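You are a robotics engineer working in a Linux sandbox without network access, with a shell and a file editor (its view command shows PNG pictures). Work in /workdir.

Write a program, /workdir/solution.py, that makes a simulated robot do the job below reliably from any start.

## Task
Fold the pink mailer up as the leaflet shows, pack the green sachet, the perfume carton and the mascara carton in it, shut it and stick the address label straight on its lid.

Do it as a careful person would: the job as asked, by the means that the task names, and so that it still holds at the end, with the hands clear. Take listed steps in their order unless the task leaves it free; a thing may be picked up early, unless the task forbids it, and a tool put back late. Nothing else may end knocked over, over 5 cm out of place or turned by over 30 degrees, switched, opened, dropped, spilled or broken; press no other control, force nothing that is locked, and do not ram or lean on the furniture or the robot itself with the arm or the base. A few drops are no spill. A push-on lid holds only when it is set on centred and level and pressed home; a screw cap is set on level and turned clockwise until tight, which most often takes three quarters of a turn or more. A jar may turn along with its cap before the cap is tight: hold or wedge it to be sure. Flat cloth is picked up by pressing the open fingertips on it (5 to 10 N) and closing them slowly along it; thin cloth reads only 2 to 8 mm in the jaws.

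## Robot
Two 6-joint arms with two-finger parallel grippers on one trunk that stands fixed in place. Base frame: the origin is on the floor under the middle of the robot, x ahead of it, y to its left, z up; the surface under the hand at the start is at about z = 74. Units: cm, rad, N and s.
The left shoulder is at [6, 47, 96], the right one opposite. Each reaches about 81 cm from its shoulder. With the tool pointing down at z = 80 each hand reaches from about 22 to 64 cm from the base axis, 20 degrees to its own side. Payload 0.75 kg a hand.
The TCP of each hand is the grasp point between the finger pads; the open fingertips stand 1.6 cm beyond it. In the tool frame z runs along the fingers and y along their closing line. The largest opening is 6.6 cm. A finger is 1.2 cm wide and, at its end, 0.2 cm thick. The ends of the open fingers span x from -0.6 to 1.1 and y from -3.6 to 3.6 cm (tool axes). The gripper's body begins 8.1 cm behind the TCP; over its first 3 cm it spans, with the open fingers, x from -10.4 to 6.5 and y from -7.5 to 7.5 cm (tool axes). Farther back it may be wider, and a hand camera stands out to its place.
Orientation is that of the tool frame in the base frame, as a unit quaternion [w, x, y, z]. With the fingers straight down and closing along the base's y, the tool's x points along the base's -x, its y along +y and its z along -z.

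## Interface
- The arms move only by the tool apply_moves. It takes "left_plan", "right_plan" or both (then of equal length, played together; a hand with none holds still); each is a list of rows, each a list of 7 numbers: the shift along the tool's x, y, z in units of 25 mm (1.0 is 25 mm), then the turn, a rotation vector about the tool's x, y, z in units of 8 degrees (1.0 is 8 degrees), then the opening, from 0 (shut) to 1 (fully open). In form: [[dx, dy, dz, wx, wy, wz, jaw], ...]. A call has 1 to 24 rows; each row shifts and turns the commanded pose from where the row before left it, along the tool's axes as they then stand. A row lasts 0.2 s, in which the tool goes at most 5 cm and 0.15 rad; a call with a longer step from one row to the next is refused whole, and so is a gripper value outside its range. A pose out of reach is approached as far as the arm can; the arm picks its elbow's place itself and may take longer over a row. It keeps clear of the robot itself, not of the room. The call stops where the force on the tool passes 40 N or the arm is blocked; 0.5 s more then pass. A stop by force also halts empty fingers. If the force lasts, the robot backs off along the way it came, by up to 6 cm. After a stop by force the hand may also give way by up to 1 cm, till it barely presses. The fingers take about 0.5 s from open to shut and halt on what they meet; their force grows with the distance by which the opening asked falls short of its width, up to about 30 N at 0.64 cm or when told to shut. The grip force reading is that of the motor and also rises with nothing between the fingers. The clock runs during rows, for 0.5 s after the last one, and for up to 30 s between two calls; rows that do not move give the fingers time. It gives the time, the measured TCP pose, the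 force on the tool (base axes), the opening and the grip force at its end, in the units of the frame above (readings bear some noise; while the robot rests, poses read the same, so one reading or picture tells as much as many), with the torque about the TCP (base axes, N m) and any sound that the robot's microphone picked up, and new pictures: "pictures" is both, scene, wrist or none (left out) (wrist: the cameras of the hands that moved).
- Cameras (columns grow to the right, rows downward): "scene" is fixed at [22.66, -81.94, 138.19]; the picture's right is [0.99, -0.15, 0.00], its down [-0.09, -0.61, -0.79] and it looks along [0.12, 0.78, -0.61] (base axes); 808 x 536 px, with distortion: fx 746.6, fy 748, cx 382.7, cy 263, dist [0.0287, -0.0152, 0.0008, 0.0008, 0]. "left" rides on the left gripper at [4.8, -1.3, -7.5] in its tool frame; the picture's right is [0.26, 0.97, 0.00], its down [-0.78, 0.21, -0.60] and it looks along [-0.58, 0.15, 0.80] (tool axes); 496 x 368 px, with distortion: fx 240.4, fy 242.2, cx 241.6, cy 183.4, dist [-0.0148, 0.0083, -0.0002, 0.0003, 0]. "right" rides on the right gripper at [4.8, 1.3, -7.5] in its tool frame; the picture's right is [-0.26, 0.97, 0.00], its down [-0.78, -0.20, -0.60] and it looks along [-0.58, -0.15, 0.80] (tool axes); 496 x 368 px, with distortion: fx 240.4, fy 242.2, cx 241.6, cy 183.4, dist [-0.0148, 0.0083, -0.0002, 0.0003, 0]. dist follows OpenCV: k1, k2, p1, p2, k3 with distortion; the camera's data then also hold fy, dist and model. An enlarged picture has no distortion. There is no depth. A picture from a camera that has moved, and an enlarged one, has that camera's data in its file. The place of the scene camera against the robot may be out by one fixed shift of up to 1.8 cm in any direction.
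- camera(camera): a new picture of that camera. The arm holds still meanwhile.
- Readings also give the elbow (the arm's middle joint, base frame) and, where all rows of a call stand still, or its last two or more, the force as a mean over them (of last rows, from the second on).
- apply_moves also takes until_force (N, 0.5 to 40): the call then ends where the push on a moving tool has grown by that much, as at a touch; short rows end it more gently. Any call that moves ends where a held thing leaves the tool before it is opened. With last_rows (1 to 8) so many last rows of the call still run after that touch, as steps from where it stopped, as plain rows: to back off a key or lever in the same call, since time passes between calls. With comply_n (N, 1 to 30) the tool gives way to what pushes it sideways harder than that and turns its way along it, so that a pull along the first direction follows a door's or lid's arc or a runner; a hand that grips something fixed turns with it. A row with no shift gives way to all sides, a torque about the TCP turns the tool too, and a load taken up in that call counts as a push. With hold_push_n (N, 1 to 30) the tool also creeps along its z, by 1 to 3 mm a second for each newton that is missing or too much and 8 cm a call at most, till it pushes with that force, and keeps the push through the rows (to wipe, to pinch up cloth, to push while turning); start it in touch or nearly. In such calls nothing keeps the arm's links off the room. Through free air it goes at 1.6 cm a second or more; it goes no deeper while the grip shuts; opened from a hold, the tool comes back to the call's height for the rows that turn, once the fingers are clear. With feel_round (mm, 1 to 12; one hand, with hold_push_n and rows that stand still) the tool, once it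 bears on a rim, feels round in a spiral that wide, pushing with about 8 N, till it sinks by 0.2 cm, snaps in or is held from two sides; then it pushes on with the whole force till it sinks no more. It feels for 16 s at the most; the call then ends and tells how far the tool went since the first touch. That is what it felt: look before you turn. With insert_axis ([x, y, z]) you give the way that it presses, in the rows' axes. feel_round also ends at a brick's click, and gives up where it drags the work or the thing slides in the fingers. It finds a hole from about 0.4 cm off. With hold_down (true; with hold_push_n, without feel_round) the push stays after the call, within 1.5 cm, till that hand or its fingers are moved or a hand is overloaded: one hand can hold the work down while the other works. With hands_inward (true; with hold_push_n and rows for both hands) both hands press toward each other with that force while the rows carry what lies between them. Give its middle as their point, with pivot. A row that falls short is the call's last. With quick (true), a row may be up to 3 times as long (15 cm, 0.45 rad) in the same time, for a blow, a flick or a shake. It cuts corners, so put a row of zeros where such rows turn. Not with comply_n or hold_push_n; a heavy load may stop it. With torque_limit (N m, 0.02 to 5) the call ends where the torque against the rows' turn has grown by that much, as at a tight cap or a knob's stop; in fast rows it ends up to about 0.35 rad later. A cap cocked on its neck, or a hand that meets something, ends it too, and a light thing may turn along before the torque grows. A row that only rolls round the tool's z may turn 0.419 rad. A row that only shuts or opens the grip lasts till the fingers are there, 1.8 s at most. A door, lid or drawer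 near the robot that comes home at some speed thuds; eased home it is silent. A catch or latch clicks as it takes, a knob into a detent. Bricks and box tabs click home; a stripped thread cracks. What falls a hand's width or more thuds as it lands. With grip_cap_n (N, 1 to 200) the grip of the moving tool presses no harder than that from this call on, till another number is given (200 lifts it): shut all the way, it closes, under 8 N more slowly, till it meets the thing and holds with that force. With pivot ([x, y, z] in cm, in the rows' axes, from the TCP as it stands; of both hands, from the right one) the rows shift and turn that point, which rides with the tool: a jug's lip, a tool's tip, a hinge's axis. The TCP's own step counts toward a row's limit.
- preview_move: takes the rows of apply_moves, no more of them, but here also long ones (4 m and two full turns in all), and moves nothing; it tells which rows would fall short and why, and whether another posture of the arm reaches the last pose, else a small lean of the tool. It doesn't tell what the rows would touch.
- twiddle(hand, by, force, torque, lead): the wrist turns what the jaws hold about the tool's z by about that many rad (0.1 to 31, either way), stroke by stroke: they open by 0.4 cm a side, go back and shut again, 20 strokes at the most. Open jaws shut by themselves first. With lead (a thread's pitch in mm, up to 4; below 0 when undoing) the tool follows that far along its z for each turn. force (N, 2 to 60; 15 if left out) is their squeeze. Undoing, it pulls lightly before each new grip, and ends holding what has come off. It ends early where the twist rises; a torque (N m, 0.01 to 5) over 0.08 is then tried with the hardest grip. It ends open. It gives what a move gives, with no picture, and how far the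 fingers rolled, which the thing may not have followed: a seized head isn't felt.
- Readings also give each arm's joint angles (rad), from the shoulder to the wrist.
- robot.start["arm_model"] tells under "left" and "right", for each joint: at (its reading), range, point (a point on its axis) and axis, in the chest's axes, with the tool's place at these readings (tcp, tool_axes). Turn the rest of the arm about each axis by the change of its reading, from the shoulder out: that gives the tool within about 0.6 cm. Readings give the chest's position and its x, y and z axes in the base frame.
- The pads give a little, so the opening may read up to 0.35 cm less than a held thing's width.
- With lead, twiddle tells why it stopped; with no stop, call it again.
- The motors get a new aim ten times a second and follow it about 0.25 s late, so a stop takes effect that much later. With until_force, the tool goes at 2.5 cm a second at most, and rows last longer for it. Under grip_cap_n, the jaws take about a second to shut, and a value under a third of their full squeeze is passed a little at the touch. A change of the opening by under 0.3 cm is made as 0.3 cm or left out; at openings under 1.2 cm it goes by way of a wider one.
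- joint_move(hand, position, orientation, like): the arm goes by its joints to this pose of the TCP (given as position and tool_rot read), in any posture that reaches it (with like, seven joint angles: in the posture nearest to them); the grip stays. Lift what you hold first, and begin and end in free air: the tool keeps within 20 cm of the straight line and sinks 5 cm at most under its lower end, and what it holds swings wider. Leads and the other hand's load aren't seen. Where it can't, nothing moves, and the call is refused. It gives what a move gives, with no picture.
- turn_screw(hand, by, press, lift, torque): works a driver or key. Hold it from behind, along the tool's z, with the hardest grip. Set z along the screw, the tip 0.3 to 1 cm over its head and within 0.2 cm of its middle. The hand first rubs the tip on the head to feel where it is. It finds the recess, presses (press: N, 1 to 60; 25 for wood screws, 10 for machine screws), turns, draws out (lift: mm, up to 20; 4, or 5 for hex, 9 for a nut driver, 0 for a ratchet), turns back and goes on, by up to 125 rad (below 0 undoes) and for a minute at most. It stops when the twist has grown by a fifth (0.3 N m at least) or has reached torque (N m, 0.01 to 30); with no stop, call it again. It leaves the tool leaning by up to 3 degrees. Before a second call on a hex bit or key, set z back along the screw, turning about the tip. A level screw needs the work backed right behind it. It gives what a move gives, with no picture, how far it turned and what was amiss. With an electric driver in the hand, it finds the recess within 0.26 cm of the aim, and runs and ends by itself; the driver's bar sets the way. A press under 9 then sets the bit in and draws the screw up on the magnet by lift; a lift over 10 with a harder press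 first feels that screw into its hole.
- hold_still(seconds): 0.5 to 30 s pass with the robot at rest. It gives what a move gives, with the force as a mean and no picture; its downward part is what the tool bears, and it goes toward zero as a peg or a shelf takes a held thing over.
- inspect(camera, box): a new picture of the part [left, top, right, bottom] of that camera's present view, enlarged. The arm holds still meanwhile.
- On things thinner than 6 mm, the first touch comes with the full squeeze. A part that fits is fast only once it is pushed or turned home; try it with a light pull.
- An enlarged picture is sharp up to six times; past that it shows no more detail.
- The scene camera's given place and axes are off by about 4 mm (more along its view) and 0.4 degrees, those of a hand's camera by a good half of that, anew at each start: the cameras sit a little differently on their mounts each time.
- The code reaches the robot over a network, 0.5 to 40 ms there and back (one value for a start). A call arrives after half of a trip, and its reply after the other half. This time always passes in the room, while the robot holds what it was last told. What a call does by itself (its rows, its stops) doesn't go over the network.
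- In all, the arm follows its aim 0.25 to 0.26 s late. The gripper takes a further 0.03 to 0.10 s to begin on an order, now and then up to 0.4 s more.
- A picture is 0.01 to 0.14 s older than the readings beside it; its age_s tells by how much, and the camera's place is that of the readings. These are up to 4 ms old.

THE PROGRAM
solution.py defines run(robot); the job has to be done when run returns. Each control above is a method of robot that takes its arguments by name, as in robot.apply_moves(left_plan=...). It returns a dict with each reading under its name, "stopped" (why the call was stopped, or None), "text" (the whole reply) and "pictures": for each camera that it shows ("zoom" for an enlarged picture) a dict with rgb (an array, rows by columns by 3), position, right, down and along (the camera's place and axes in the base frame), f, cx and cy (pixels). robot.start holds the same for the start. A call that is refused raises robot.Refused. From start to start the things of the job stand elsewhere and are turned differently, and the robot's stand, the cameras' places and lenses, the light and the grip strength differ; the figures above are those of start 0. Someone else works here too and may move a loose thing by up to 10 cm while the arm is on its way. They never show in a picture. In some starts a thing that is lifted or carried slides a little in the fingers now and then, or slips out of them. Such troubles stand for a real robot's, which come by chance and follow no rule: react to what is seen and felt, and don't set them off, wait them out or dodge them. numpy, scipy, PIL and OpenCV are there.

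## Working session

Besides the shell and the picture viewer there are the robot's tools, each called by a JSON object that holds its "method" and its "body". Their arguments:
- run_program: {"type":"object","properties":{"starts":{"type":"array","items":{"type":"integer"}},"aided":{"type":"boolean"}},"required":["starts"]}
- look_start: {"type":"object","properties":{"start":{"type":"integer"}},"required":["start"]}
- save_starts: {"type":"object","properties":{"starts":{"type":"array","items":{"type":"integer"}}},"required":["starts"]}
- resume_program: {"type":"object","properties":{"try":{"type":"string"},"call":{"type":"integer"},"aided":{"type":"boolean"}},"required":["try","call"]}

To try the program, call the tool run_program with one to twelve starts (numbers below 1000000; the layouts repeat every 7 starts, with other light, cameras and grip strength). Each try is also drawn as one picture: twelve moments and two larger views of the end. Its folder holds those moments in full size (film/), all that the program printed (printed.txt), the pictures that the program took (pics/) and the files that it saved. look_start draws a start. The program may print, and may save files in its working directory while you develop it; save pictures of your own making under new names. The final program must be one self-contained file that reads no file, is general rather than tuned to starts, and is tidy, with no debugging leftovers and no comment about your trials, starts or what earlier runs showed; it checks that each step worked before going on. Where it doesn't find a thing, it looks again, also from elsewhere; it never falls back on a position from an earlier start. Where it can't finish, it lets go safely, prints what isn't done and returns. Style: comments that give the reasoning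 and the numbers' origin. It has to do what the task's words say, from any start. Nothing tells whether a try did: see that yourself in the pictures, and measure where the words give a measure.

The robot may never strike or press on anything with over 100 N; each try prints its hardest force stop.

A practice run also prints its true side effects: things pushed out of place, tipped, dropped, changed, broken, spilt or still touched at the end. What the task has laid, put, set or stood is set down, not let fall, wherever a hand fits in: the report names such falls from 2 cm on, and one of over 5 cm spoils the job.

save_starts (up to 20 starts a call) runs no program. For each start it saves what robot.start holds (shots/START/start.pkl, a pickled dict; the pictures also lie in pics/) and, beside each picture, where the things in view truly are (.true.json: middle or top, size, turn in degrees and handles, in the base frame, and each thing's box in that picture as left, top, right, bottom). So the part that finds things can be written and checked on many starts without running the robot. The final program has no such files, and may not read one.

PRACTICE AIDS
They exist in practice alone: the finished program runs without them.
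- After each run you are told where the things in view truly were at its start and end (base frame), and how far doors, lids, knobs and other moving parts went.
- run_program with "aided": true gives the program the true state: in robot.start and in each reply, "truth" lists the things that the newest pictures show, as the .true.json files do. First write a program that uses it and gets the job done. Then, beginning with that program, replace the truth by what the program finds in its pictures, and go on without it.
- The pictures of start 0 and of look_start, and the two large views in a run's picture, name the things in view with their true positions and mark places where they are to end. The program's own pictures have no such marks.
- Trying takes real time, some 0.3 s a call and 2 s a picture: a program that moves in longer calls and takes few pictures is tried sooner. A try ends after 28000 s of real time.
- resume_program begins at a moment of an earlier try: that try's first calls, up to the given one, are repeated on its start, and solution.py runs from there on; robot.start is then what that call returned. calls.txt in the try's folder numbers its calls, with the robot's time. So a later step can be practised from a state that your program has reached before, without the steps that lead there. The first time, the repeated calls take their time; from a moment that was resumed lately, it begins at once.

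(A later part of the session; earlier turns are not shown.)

View /workdir/dev/m.png

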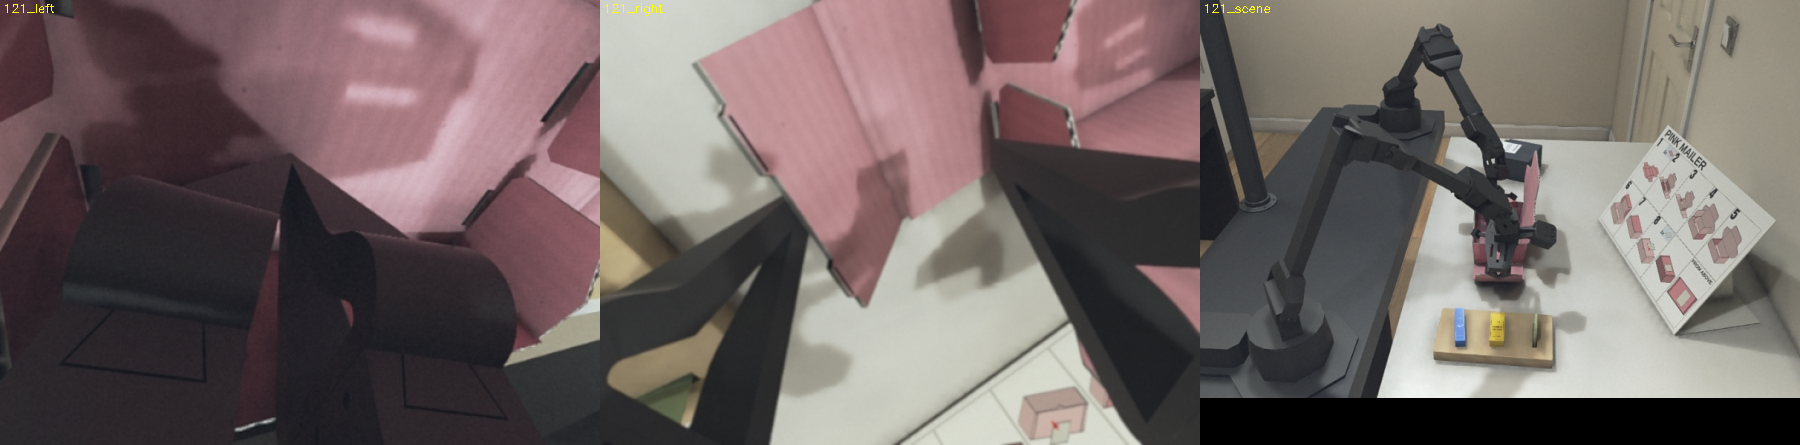

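```bash
cd /workdir; ls dev runs
```

```text
dev:
Bf.pkl
_s.py
base0.py
cal.pkl
chk.sh
clr.py
d_dev.py
d_truth.py
e1.py
e2.py
e3.py
e4.py
e5.py
e6.py
exp0.py
exp1.py
kin.py
lib.py
m.png
m1.png
m2.png
mk.sh
mont.py
p1_motion.py
p2_model.py
p3_view.py
p4_belief.py
p5_rig.py
p6_fold.py
p6_topfirst.bak
q.py
r_cal.py
rect.png
s1.py
s2.py
s3.py
sim.py
t1.py
t10.py
t2.py
t3.py
t4.py
t5.py
t6.py
t7.py
t8.py
t9.py
v0.py

runs:
002_start3
003_start0
004_start3
005_start3
006_start2
007_start4
008_start2
009_start2
010_start2
011_start2
012_start2
013_start2
014_start2
015_start2
016_start2
016_start6
017_start2
017_start9
018_start2
019_start2
020_start16
020_start2
020_start9
021_start16
021_start2
021_start23
021_start9
022_start2
022_start9
023_start16
023_start2
023_start23
023_start9
024_start16
024_start2
024_start23
024_start9
025_start0
025_start5
026_start0
026_start5
027_start1
027_start2
028_start1
028_start2
029_start1
029_start2
030_start1
031_start1
031_start2
032_start1
033_start1
034_start1
035_start1
036_start1
037_start1
038_start1
```

```bash
cd /workdir/dev; cat p1_motion.py p2_model.py
```

```text
from collections import namedtuple
from itertools import product

import numpy as np
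import cv2
from scipy.spatial.transform import Rotation

HANDS = ("left", "right")
TIP = np.array([0.33, 0, 1.65])     # midway between the fingertips, in the tool frame
HALF_OPEN = 3.3     # half of the largest opening


def rotv(v):
    return cv2.Rodrigues(np.asarray(v, float))[0]


def logr(R):
    return Rotation.from_matrix(R).as_rotvec()


def rx(a):
    c, s = np.cos(a), np.sin(a)
    return np.array([[1, 0, 0], [0, c, -s], [0, s, c]])


def ry(a):
    c, s = np.cos(a), np.sin(a)
    return np.array([[c, 0, s], [0, 1, 0], [-s, 0, c]])


def rz(a):
    c, s = np.cos(a), np.sin(a)
    return np.array([[c, -s, 0], [s, c, 0], [0, 0, 1]])


rad, deg, norm = np.radians, np.degrees, np.linalg.norm
DOWN = np.diag([-1.0, 1.0, -1.0])


def vec(*a):
    return np.array(a, float)


def tool(azimuth, tilt, roll=0):
    """Fingers lean by tilt from straight down toward azimuth. With roll 0 the hand camera hangs
    underneath and the jaws close sideways; with roll +-90 one finger is below the other."""
    return rz(-rad(azimuth)) @ ry(-rad(tilt)) @ DOWN @ rz(-rad(roll))


SHOULDER = {"left": vec(6, 47, 96), "right": vec(6, -47, 96)}
SIDE = {"left": 1, "right": -1}
UPPER, FORE, HAND = vec(5.96, 0, 30), 30.0, 19.97
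WRIST_RANGE = 3.03
STIFFNESS = vec(80, 260, 185, 37, 75, 37)
LAG = vec(4, 11.5, 9.5, 3, 3, 5) * 1e-3
SAG = vec(0, 5.5, -1.5, 0, 0, 0) * 1e-3


def chain(hand, q):
    """TCP, tool axes, and each joint's point and axis, for angles counted the same way on both arms."""
    R = rz(q[0]); p = SHOULDER[hand]
    points, axes = [p, p], [R[:, 2], R[:, 1]]
    R = R @ ry(q[1]); p = p + R @ UPPER
    points.append(p); axes.append(R[:, 1])
    R = R @ ry(q[2]); p = p + FORE * R[:, 2]
    points += [p, p, p]; axes.append(R[:, 2])
    R = R @ rz(q[3]); axes.append(R[:, 1])
    R = R @ ry(q[4]); axes.append(R[:, 2])
    R = R @ rz(q[5])
    return p + HAND * R[:, 2], R, np.array(points), np.array(axes)


def joints(hand, p, R, near=None):
    """Elbow-up inverse of chain(); None where the wrist is out of reach."""
    w = p - HAND * R[:, 2] - SHOULDER[hand]
    upper, crank = norm(UPPER), np.arctan2(UPPER[0], UPPER[2])
    c = (w @ w - upper ** 2 - FORE ** 2) / (2 * upper * FORE)
    if abs(c) > 0.995:
        return None
    bend, yaw = np.arccos(c), np.arctan2(w[1], w[0])
    lift = np.arctan2(np.hypot(w[0], w[1]), w[2]) - np.arctan2(FORE * np.sin(bend), upper + FORE * np.cos(bend)) - crank
    M = (rz(yaw) @ ry(lift + bend + crank)).T @ R
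    a, b, c = np.arctan2(M[1, 2], M[0, 2]), np.arccos(np.clip(M[2, 2], -1, 1)), np.arctan2(M[2, 1], -M[2, 0])
    q = vec(yaw, lift, bend + crank, a, b, c)
    if near is not None:
        other = q + vec(0, 0, 0, np.pi, -2 * b, np.pi)
        both = [near + (x - near + np.pi) % (2 * np.pi) - np.pi for x in (q, other)]
        q = min(both, key=lambda x: norm(x - near))
    return q


def read_joints(reply, hand):
    a, s = reply[hand + "_joint angles"], -SIDE[hand]
    return vec(s * a[0], a[1], a[3], s * a[4], a[5], s * a[6])


def read_pose(reply, hand):
    w, x, y, z = reply[hand + "_tool_rot"]
    return vec(*reply[hand + "_position"]), Rotation.from_quat([x, y, z, w]).as_matrix()


TABLE = 74.0
HALF = 0.15         # half of the card's thickness


def blank():
    """The die-cut as {name: (parent, hinge place, direction away from the hinge, outline)}.

    Flat coordinates in cm: u runs toward the lid, v to the left, from the middle of the floor.
    Every outline starts and ends on its own hinge."""
    def both(half):
        return half + [(u, -v) for u, v in half[::-1]]

    def along(half):
        return half + [(-u, v) for u, v in half[::-1]]

    panels = {
        "floor": (None, 0, (0, 0), [(-5.66, 9.31), (5.66, 9.31), (5.66, -9.31), (-5.66, -9.31)]),
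        "front": ("floor", 5.66, (-1, 0), both([(-5.66, 8.98), (-11.9, 8.98)])),
        "back": ("floor", 5.66, (1, 0), both([(5.66, 8.98), (11.97, 8.98)])),
        "lid": ("back", 11.97, (1, 0), both([(11.97, 8.18), (22.8, 8.18)])),
        "flap": ("lid", 22.8, (1, 0), both([(22.8, 7.7), (26.3, 7.7), (27.3, 7.43), (28.03, 6.7), (28.3, 5.7)])),
    }
    ear = [(5.9, 8.98), (5.9, 13.75), (6.35, 14.22), (10.05, 14.22), (11.45, 11.7), (11.65, 8.98)]
    wing = [(12.1, 8.18), (12.25, 8.9), (12.6, 9.8), (13.25, 10.8), (14.2, 11.8), (15.6, 12.85), (16.75, 13.55),
            (20.15, 13.55), (22.05, 8.18)]
    for hand, s in SIDE.items():
        for name, parent, hinge, outline in (
                ("outer", "floor", 9.31, along([(5.7, 9.31), (5.7, 15.64)])),
                ("top", hand + " outer", 15.64, along([(5.3, 15.64), (5.3, 16.33)])),
                ("inner", hand + " top", 16.33, along([(5.3, 16.33), (5.0, 22.33)])),
                ("front ear", "front", 8.98, [(-u, v) for u, v in ear]),
                ("back ear", "back", 8.98, ear),
                ("wing", "lid", 8.18, wing)):
            panels[hand + " " + name] = (parent, hinge, (0, s), [(u, s * v) for u, v in outline])
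    return panels


PANELS = blank()
NAMES = list(PANELS)
INDEX = {name: i for i, name in enumerate(NAMES)}
PARENT = [INDEX.get(PANELS[n][0]) for n in NAMES]
OUTLINE = [np.c_[PANELS[n][3], np.zeros(len(PANELS[n][3]))] for n in NAMES]
AWAY = np.array([(*PANELS[n][2], 0) for n in NAMES], float)
HINGE = AWAY * np.array([PANELS[n][1] for n in NAMES])[:, None]
UP = vec(0, 0, 1)
AXIS = np.cross(AWAY, UP)
CARRIES = np.eye(len(NAMES), dtype=bool)        # CARRIES[a, b]: turning hinge a moves panel b
for _i in range(1, len(NAMES)):
    CARRIES[:, _i] |= CARRIES[:, PARENT[_i]]


def inward_sides(outline):
    """Unit normals and offsets of an outline's sides: a point p is inside where normals @ p > offsets."""
    d = np.roll(outline, -1, 0) - outline
    n = np.cross(UP, d) / norm(d, axis=1)[:, None]
    n *= np.sign(n[0] @ (outline.mean(0) - outline[0]))
    return n, (n * outline).sum(1)


SIDES = [inward_sides(o) for o in OUTLINE]


def rim_samples(spacing=0.45):
    """Points along all rims: panel, place, outward normal and the hinge they lie on (0 for a cut edge)."""
    rows = []
    for i, outline in enumerate(OUTLINE):
        for a, b, n in zip(outline, np.roll(outline, -1, 0), SIDES[i][0]):
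            count = max(1, int(norm(b - a) / spacing))
            for t in (np.arange(count) + 0.5) / count:
                p = a + (b - a) * t
                crease = [j for j in range(1, len(NAMES)) if (j == i or PARENT[j] == i)
                          and abs((p - HINGE[j]) @ AWAY[j]) < 1e-6
                          and abs(p - (OUTLINE[j][0] + OUTLINE[j][-1]) / 2).max() < norm(OUTLINE[j][0] - OUTLINE[j][-1]) / 2]
                notch = NAMES[i] == "front" and p[0] < -11 and abs(p[1]) < 1.3
                tab = NAMES[i].endswith("inner") and abs(p[1]) > 22.2 and 1.6 < abs(p[0]) < 4.3
                if not notch and not tab:
                    rows.append((i, p, -n, crease[0] if crease else 0))
    for s in (1, -1):
        for e in (1, -1):
            for u in (2.2, 2.7, 3.2, 3.7):      # the four slots in the floor
                rows += [(0, vec(e * u, s * 8.4, 0), vec(0, s, 0), 0), (0, vec(e * u, s * 8.95, 0), vec(0, -s, 0), 0)]
            rows += [(0, vec(e * 1.8, s * 8.67, 0), vec(e, 0, 0), 0), (0, vec(e * 4.15, s * 8.67, 0), vec(-e, 0, 0), 0)]
    for a in (-0.9, -0.3, 0.3, 0.9):            # the thumb notch in the front wall
        d = vec(np.cos(a), np.sin(a), 0)
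        rows.append((INDEX["front"], vec(-11.9, 0, 0) + 1.1 * d, -d, 0))
    return [np.array(column) for column in zip(*rows)]


RIM_PANEL, RIM_POINT, RIM_OUT, RIM_CREASE = rim_samples()


def placed(state):
    """Each panel's rotation and shift from flat coordinates into the base frame.

    state holds the floor's x, y, yaw, lift, two tilts, and then the sixteen fold angles (rad)."""
    R, t = np.empty((len(NAMES), 3, 3)), np.empty((len(NAMES), 3))
    R[0] = rotv((state[4], state[5], 0)) @ rz(state[2])
    t[0] = state[0], state[1], TABLE + HALF + state[3]
    for i in range(1, len(NAMES)):
        p = PARENT[i]
        R[i] = R[p] @ rotv(AXIS[i] * state[5 + i])
        t[i] = t[p] + (R[p] - R[i]) @ HINGE[i]
    return R, t


def panel_index(hand, name):
    return INDEX[name if name in INDEX else hand + " " + name]


def locate(folds, panel, u, v, behind=0.0):
    """Where a point of the blank's left half gets to, and its panel's axes, in the mailer's frame.

    folds gives degrees by panel name. The point lies behind the card's middle plane by that much,
    toward the face that lay on the table."""
    i, p, R = panel_index("left", panel), vec(u, v, -behind), np.eye(3)
    while i:
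        turn = rotv(AXIS[i] * rad(folds[NAMES[i].replace("left ", "")]))
        i, p, R = PARENT[i], HINGE[i] + turn @ (p - HINGE[i]), turn @ R
    return p + HALF * UP, R


def hidden(R, t, eye, points, own):
    """Which points another panel hides from the eye."""
    blocked = np.zeros(len(points), bool)
    for i, (n, offset) in enumerate(SIDES):
        e, p = (eye - t[i]) @ R[i], (points - t[i]) @ R[i]
        side = np.sign(e[2])
        behind = np.nonzero((p[:, 2] * side < HALF - 0.04) & (own != i))[0]
        p = p[behind]
        hit = p + (e - p) * ((side * HALF - p[:, 2]) / (e[2] - p[:, 2] + 1e-9))[:, None]
        blocked[behind[(hit @ n.T > offset + 0.01).all(1)]] = True
    return blocked
```

```bash
cd /workdir/dev; cat p5_rig.py; cat d_dev.py
```

```text
class Blocked(Exception):
    """The robot stopped a move before its end."""


# A waypoint in the base frame: the place midway between the fingertips, the tool's axes, the opening,
# the push wanted on the surroundings (N), and the most the tips may travel in a row on the way there.
Way = namedtuple("Way", "tip R jaw push step")


class Rig:
    """Moves the true fingertips along waypoints, through the estimated errors of the arms."""

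    def __init__(self, robot):
        self.robot, self.last, self.belief = robot, robot.start, Belief()
        self.command, self.q, self.lag, self.way, self.rows = {}, {}, {}, {}, {}
        for hand in HANDS:
            self.resync(hand, 1.0)

    def resync(self, hand, jaw):
        """Take the measured pose as the commanded one, as the robot does after a stop."""
        self.command[hand] = read_pose(self.last, hand)
        self.q[hand], self.lag[hand], self.rows[hand] = read_joints(self.last, hand), np.zeros(6), []
        self.way[hand] = Way(*self.pose(hand), jaw, np.zeros(3), 1)

    def pose(self, hand):
        p, R = true_chain(hand, read_joints(self.last, hand), self.belief.x)[:2]
        return p + R @ TIP, R

    def frame(self):
        x, y, yaw = self.belief.x[:3]
        return vec(x, y, TABLE), rz(yaw)

    def folds(self, hand):
        """The fold angles in degrees, those of the side panels being the ones on this hand's side."""
        return {name.replace(hand + " ", ""): deg(self.belief.x[5 + i]) for i, name in enumerate(NAMES) if i}

    def touch(self, hand, height):
        """The shut fingertips bear on something of known height, which corrects the arm's errors."""
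        p, R, points, axes = true_chain(hand, read_joints(self.last, hand), self.belief.x)
        tip = p + R @ TIP
        lowest = tip[2] - 0.5 * abs(R[2, 0]) - 0.2 * abs(R[2, 1])
        row = np.zeros(SIZE)
        row[ARM[hand]][:12] = np.r_[np.cross(axes, tip - points)[:, 2], UP, np.cross(np.eye(3), tip - points[0])[:, 2]]
        self.belief.measure(row, TABLE + height - lowest, 0.2)

    def at(self, hand, place, lean, jaw, finger=0, push=(0, 0, 0), step=4.0, frame=None):
        """A waypoint in the mailer's frame, mirrored so that one description serves both hands.

        place and push are (toward the lid, toward this hand's side, up from the table). lean is
        (azimuth, tilt, roll) as for tool(), the azimuth counted from the lid's direction toward the
        other hand's side. finger 1 or -1 puts that finger's tip at the place; with roll 90, finger 1
        is the lower one."""
        origin, B = frame or self.frame()
        s = SIDE[hand]
        mirror = np.diag([1, s, 1])
        R = B @ mirror @ (tool(*lean) if isinstance(lean, tuple) else lean) @ mirror
        tip = origin + B @ (vec(*place) * (1, s, 1)) - R[:, 1] * s * finger * HALF_OPEN * jaw
        return Way(tip, R, jaw, B @ (vec(*push) * (1, s, 1)), step)

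    def motor_angles(self, hand, tip, R):
        """The joint readings at which the true fingertips are at this pose."""
        e = self.belief.x[ARM[hand]]
        B, S = rotv(e[9:12]), SHOULDER[hand]
        q = joints(hand, S + (tip - R @ TIP - S - e[6:9]) @ B, B.T @ R)
        if q is None:
            raise Blocked(f"the {hand} hand cannot reach {tip.round(1)}")
        q -= e[:6]
        if abs(q[5]) > 2.6 and q[5] * self.q[hand][5] < -5:     # just past the stop: stay there rather than spin round
            q[5] = np.sign(self.q[hand][5]) * WRIST_RANGE
        q[[3, 5]] = np.clip(q[[3, 5]], -WRIST_RANGE, WRIST_RANGE)
        return q

    def add_row(self, hand, tip, R, jaw, push):
        q = self.motor_angles(hand, tip, R)
        # Friction leaves each joint behind its command by LAG, and a push bends it by torque / STIFFNESS.
        self.lag[hand] = np.clip(self.lag[hand] + 2 * (q - self.q[hand]), -LAG, LAG)
        self.q[hand] = q
        points, axes = chain(hand, q)[2:]
        goal = chain(hand, q + self.lag[hand] - SAG + np.cross(axes, (tip - points) / 100) @ push / STIFFNESS)[:2]
        p, A = self.command[hand]
        parts = int(max(norm(goal[0] - p) / 4.9, norm(logr(A.T @ goal[1])) / 0.148)) + 1
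        shift, turn = (goal[0] - p) / parts, logr(A.T @ goal[1]) / parts
        for i in range(parts):
            self.rows[hand].append([*map(float, shift @ A @ rotv(turn * i) / 2.5), *map(float, deg(turn) / 8), float(jaw)])
        self.command[hand] = goal

    def queue(self, hand, path):
        """The tips go in straight lines. The tool turns as the joints would, which keeps the wrist in its range."""
        for b in path:
            a = self.way[hand]
            start, end = self.motor_angles(hand, a.tip, a.R), self.motor_angles(hand, b.tip, b.R)

            def axes(t):
                return true_chain(hand, start + (end - start) * t, self.belief.x)[1]

            turn = max(6 * norm(logr(axes(t / 6).T @ axes((t + 1) / 6))) for t in range(6))
            count = int(max(norm(b.tip - a.tip) / b.step, turn / 0.135, abs(end - start).max() / 0.25, norm(b.push - a.push) / 8) - 1e-6) + 1
            for t in np.arange(1, count + 1) / count:
                tip, jaw, push = (u + (v - u) * t for u, v in ((a.tip, b.tip), (a.jaw, b.jaw), (a.push, b.push)))
                self.add_row(hand, tip, axes(t), np.clip(jaw, 0, 1), push)
            self.way[hand] = b

    def plan(self, ways):
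        """Queue {hand: waypoints}; the hands set out together, after all that was queued before."""
        for hand, path in ways.items():
            self.queue(hand, path)
        self.pause(0)

    def pause(self, rows):
        length = max(map(len, self.rows.values())) + rows
        for hand in HANDS:
            self.rows[hand] += [[0] * 6 + [float(self.way[hand].jaw)]] * (length - len(self.rows[hand]))

    def call(self, name, **arguments):
        reply = getattr(self.robot, name)(**arguments)
        self.last = {**self.last, "pictures": {}, **reply}
        return reply

    def play(self, pictures=None, chunk=24, **options):
        """Send the queued rows. A picture is up to 0.14 s older than its readings, so a still row precedes it."""
        self.pause(1 if pictures else 0)
        rows, self.rows = self.rows, {hand: [] for hand in HANDS}
        count = len(rows["left"])
        for i in range(0, count, chunk):
            if pictures and i + chunk >= count:
                options["pictures"] = pictures
            reply = self.call("apply_moves", **{hand + "_plan": rows[hand][i:i + chunk] for hand in HANDS}, **options)
            if reply["stopped"] or "out of reach" in reply["text"]:
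                for hand in HANDS:
                    self.resync(hand, rows[hand][i][6])
                raise Blocked(reply["stopped"] or "a pose was out of reach")

    def views(self):
        return [View(picture, *((name, read_joints(self.last, name)) if name in HANDS else ()))
                for name, picture in self.last["pictures"].items()]

SHORT={n:(n[0].upper() if n[0] in 'lr' and ' ' in n else '')+{'front':'F','back':'B','lid':'Lid','flap':'Flap','outer':'o','top':'t','inner':'i','front ear':'fe','back ear':'be','wing':'w','floor':''}[n.split(' ',1)[1] if ' ' in n else n] for n in NAMES}
def fmt(v): return ' '.join(f'{a:.1f}' for a in v)
def angles(st,seen=NAMES,old=None): return ' '.join(f'{SHORT[n]}{"=" if n in seen else "?"}{deg(st[5+i]):.0f}' for i,n in enumerate(NAMES) if i and (abs(deg(st[5+i]))>1.5 if old is None else abs(deg(st[5+i]-old[5+i]))>1))
class Dev(Rig):
    """aided harness: truth for the mailer, vision for the arms, resumable"""
    verbose=True; shown=None
    def __init__(s,robot):
        s.n=0; s.hist=[]; s.true=np.zeros(22); s.shift=np.zeros(3); s.memo={}
        super().__init__(robot)
        if robot.start['clock']>0:
            best=None
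            for f in sorted(glob.glob('/workdir/runs/*/hist2.pkl'))[-40:]:
                for e in pickle.load(open(f,'rb')):
                    d=abs(e[0]-robot.start['clock'])*.1+np.abs(np.array(e[1])-robot.start['left_position']).sum()+np.abs(np.array(e[2])-robot.start['right_position']).sum()
                    if best is None or d<=best[0]: best=(d,e)
            d=pickle.loads(best[1][3]); print('resume',round(best[0],2),best[1][4])
            s.belief.x,s.belief.cov=d.pop('x'),d.pop('cov'); s.way={h:Way(*w) for h,w in d.pop('way').items()}; s.__dict__.update(d)
        s.upd()
    def upd(s):
        if 'truth' in s.last: s.true=truth_state(s.last['truth'],s.true)
    def mark(s,name):
        d=dict(x=s.belief.x,cov=s.belief.cov,way={h:tuple(w) for h,w in s.way.items()},**{k:getattr(s,k) for k in('command','q','lag','true','shift','memo','n')})
        s.hist.append((s.last['clock'],s.last['left_position'],s.last['right_position'],pickle.dumps(d),name)); pickle.dump(s.hist,open('hist2.pkl','wb'))
        print('== mark',name,'call',s.n,'t',s.last['clock'])
    def call(s,name,**k):
        r=super().call(name,**k); s.n+=1; s.upd()
        if r.get('pictures'): pickle.dump({**{k:v for k,v in s.last.items() if k!='arm_model'},'x':s.belief.x.copy(),'cov':s.belief.cov.copy(),'true':s.true.copy(),'shift':s.shift},open(f'pic{s.n:03d}.pkl','wb'))
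        extra=[l for l in r['text'].split('\n') if any(w in l for w in('short','stopped','sound','click','heard'))]
        if extra: print('  !!',extra)
        if s.verbose and name=='apply_moves':
            o,B=s.frame(); line=f"{s.n} {s.last['clock']:.1f}"
            for h in HANDS:
                if np.abs(np.array(k[h+'_plan'])[:,:6]).sum()>0: line+=f" {h[0]} {fmt((s.pose(h)[0]-o)@B*vec(1,SIDE[h],1))} F {' '.join('%.0f'%f for f in s.last[h+'_wrist_force']@B*vec(1,SIDE[h],1))} w{s.last[h+'_grip_width']:.1f};"
            m=[t for t in s.last.get('truth',[]) if t['name']=='pink mailer']
            seen=[TN.get(t['name'][12:]) for t in s.last.get('truth',[])]; old=s.shown if not r.get('pictures') else None
            s.shown=s.true.copy() if old is None else np.where(abs(deg(s.true-old))>1,s.true,old)
            print(line,angles(s.true,seen,old),'|',fmt(s.true[:3]*vec(1,1,57.3)),*[f"z{t['centre'][2]} t{t['tilt']}" for t in m if t['tilt'] or t['centre'][2]>74.2])
        return r
    log=[]
    def play(s,*a,**k):
        super().play(*a,**k)
        for h in HANDS:
            q=read_joints(s.last,h); s.log.append((s.n,h,joints(h,*s.command[h],q),q,s.last[h+'_wrist_force'],s.last[h+'_ft_torque'],tuple(s.way[h]),s.pose(h)[0],s.q[h].copy()))
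        pickle.dump(s.log,open('log.pkl','wb'))
    def sync(s):
        s.belief.x[BOX]=s.true; s.belief.x[:3]+=s.shift
    def start(s):
        B=s.belief; V=s.views()
        for v in V:
            if v.hand: B.sight_fingers(v)
        B.x[:3]=B.locate_flat(V)[1]
        B.x,B.cov=B.fit(V,None,[B.swivel(v,B.x,9 if v.hand else 2) for v in V],(1.5,1.2,1,.8,.6,.4,.3,.2,.2))
        for place,lean in (((4,13,16),(90,15,90)),((4,12,14),(90,60,170))):
            s.plan({h:[s.at(h,place,lean,1,frame=(s.frame()[0],np.eye(3)))] for h in HANDS}); s.play('wrist'); V=s.views()
            B.x,B.cov=B.fit(V,None,[B.swivel(v,B.x,4) for v in V])
        s.shift=B.x[:3]-s.true[:3]; print('shift',s.shift)
    def ang(s,n): return deg(s.true[5+INDEX[n]])
    def expect(s,hand,**k):
        for n,a in k.items(): s.true[5+panel_index(hand,n)]=rad(a)
    def expect_pose(s,p): pass
    def touch(s,h,z):
        x=s.belief.x.copy(); z0=s.pose(h)[0][2]; super().touch(h,z); s.shift=s.shift+(s.belief.x-x)[:3]; print('  touch',h,'%.2f -> %.2f'%(z0-74,s.pose(h)[0][2]-74))
    pics='both'
    def look(s):
        s.play(s.pics); s.sync()
    def need(s,n,lo):
        if s.ang(n)<lo: s.play('both'); print('FAILED',n,s.ang(n),lo); raise SystemExit
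    def steps(s,*L):
        for name,f in L:
            if name in s.memo: continue
            try: f()
            except SystemExit: return
            except Blocked as e: print('BLOCKED',e); s.play('both'); return
            s.memo[name]=1; s.mark(name)
def square(b):
    for i in range(3):
        if norm((b.belief.x[:3]-BENCH)*(1,1,20))>.8: square_up(b)
```

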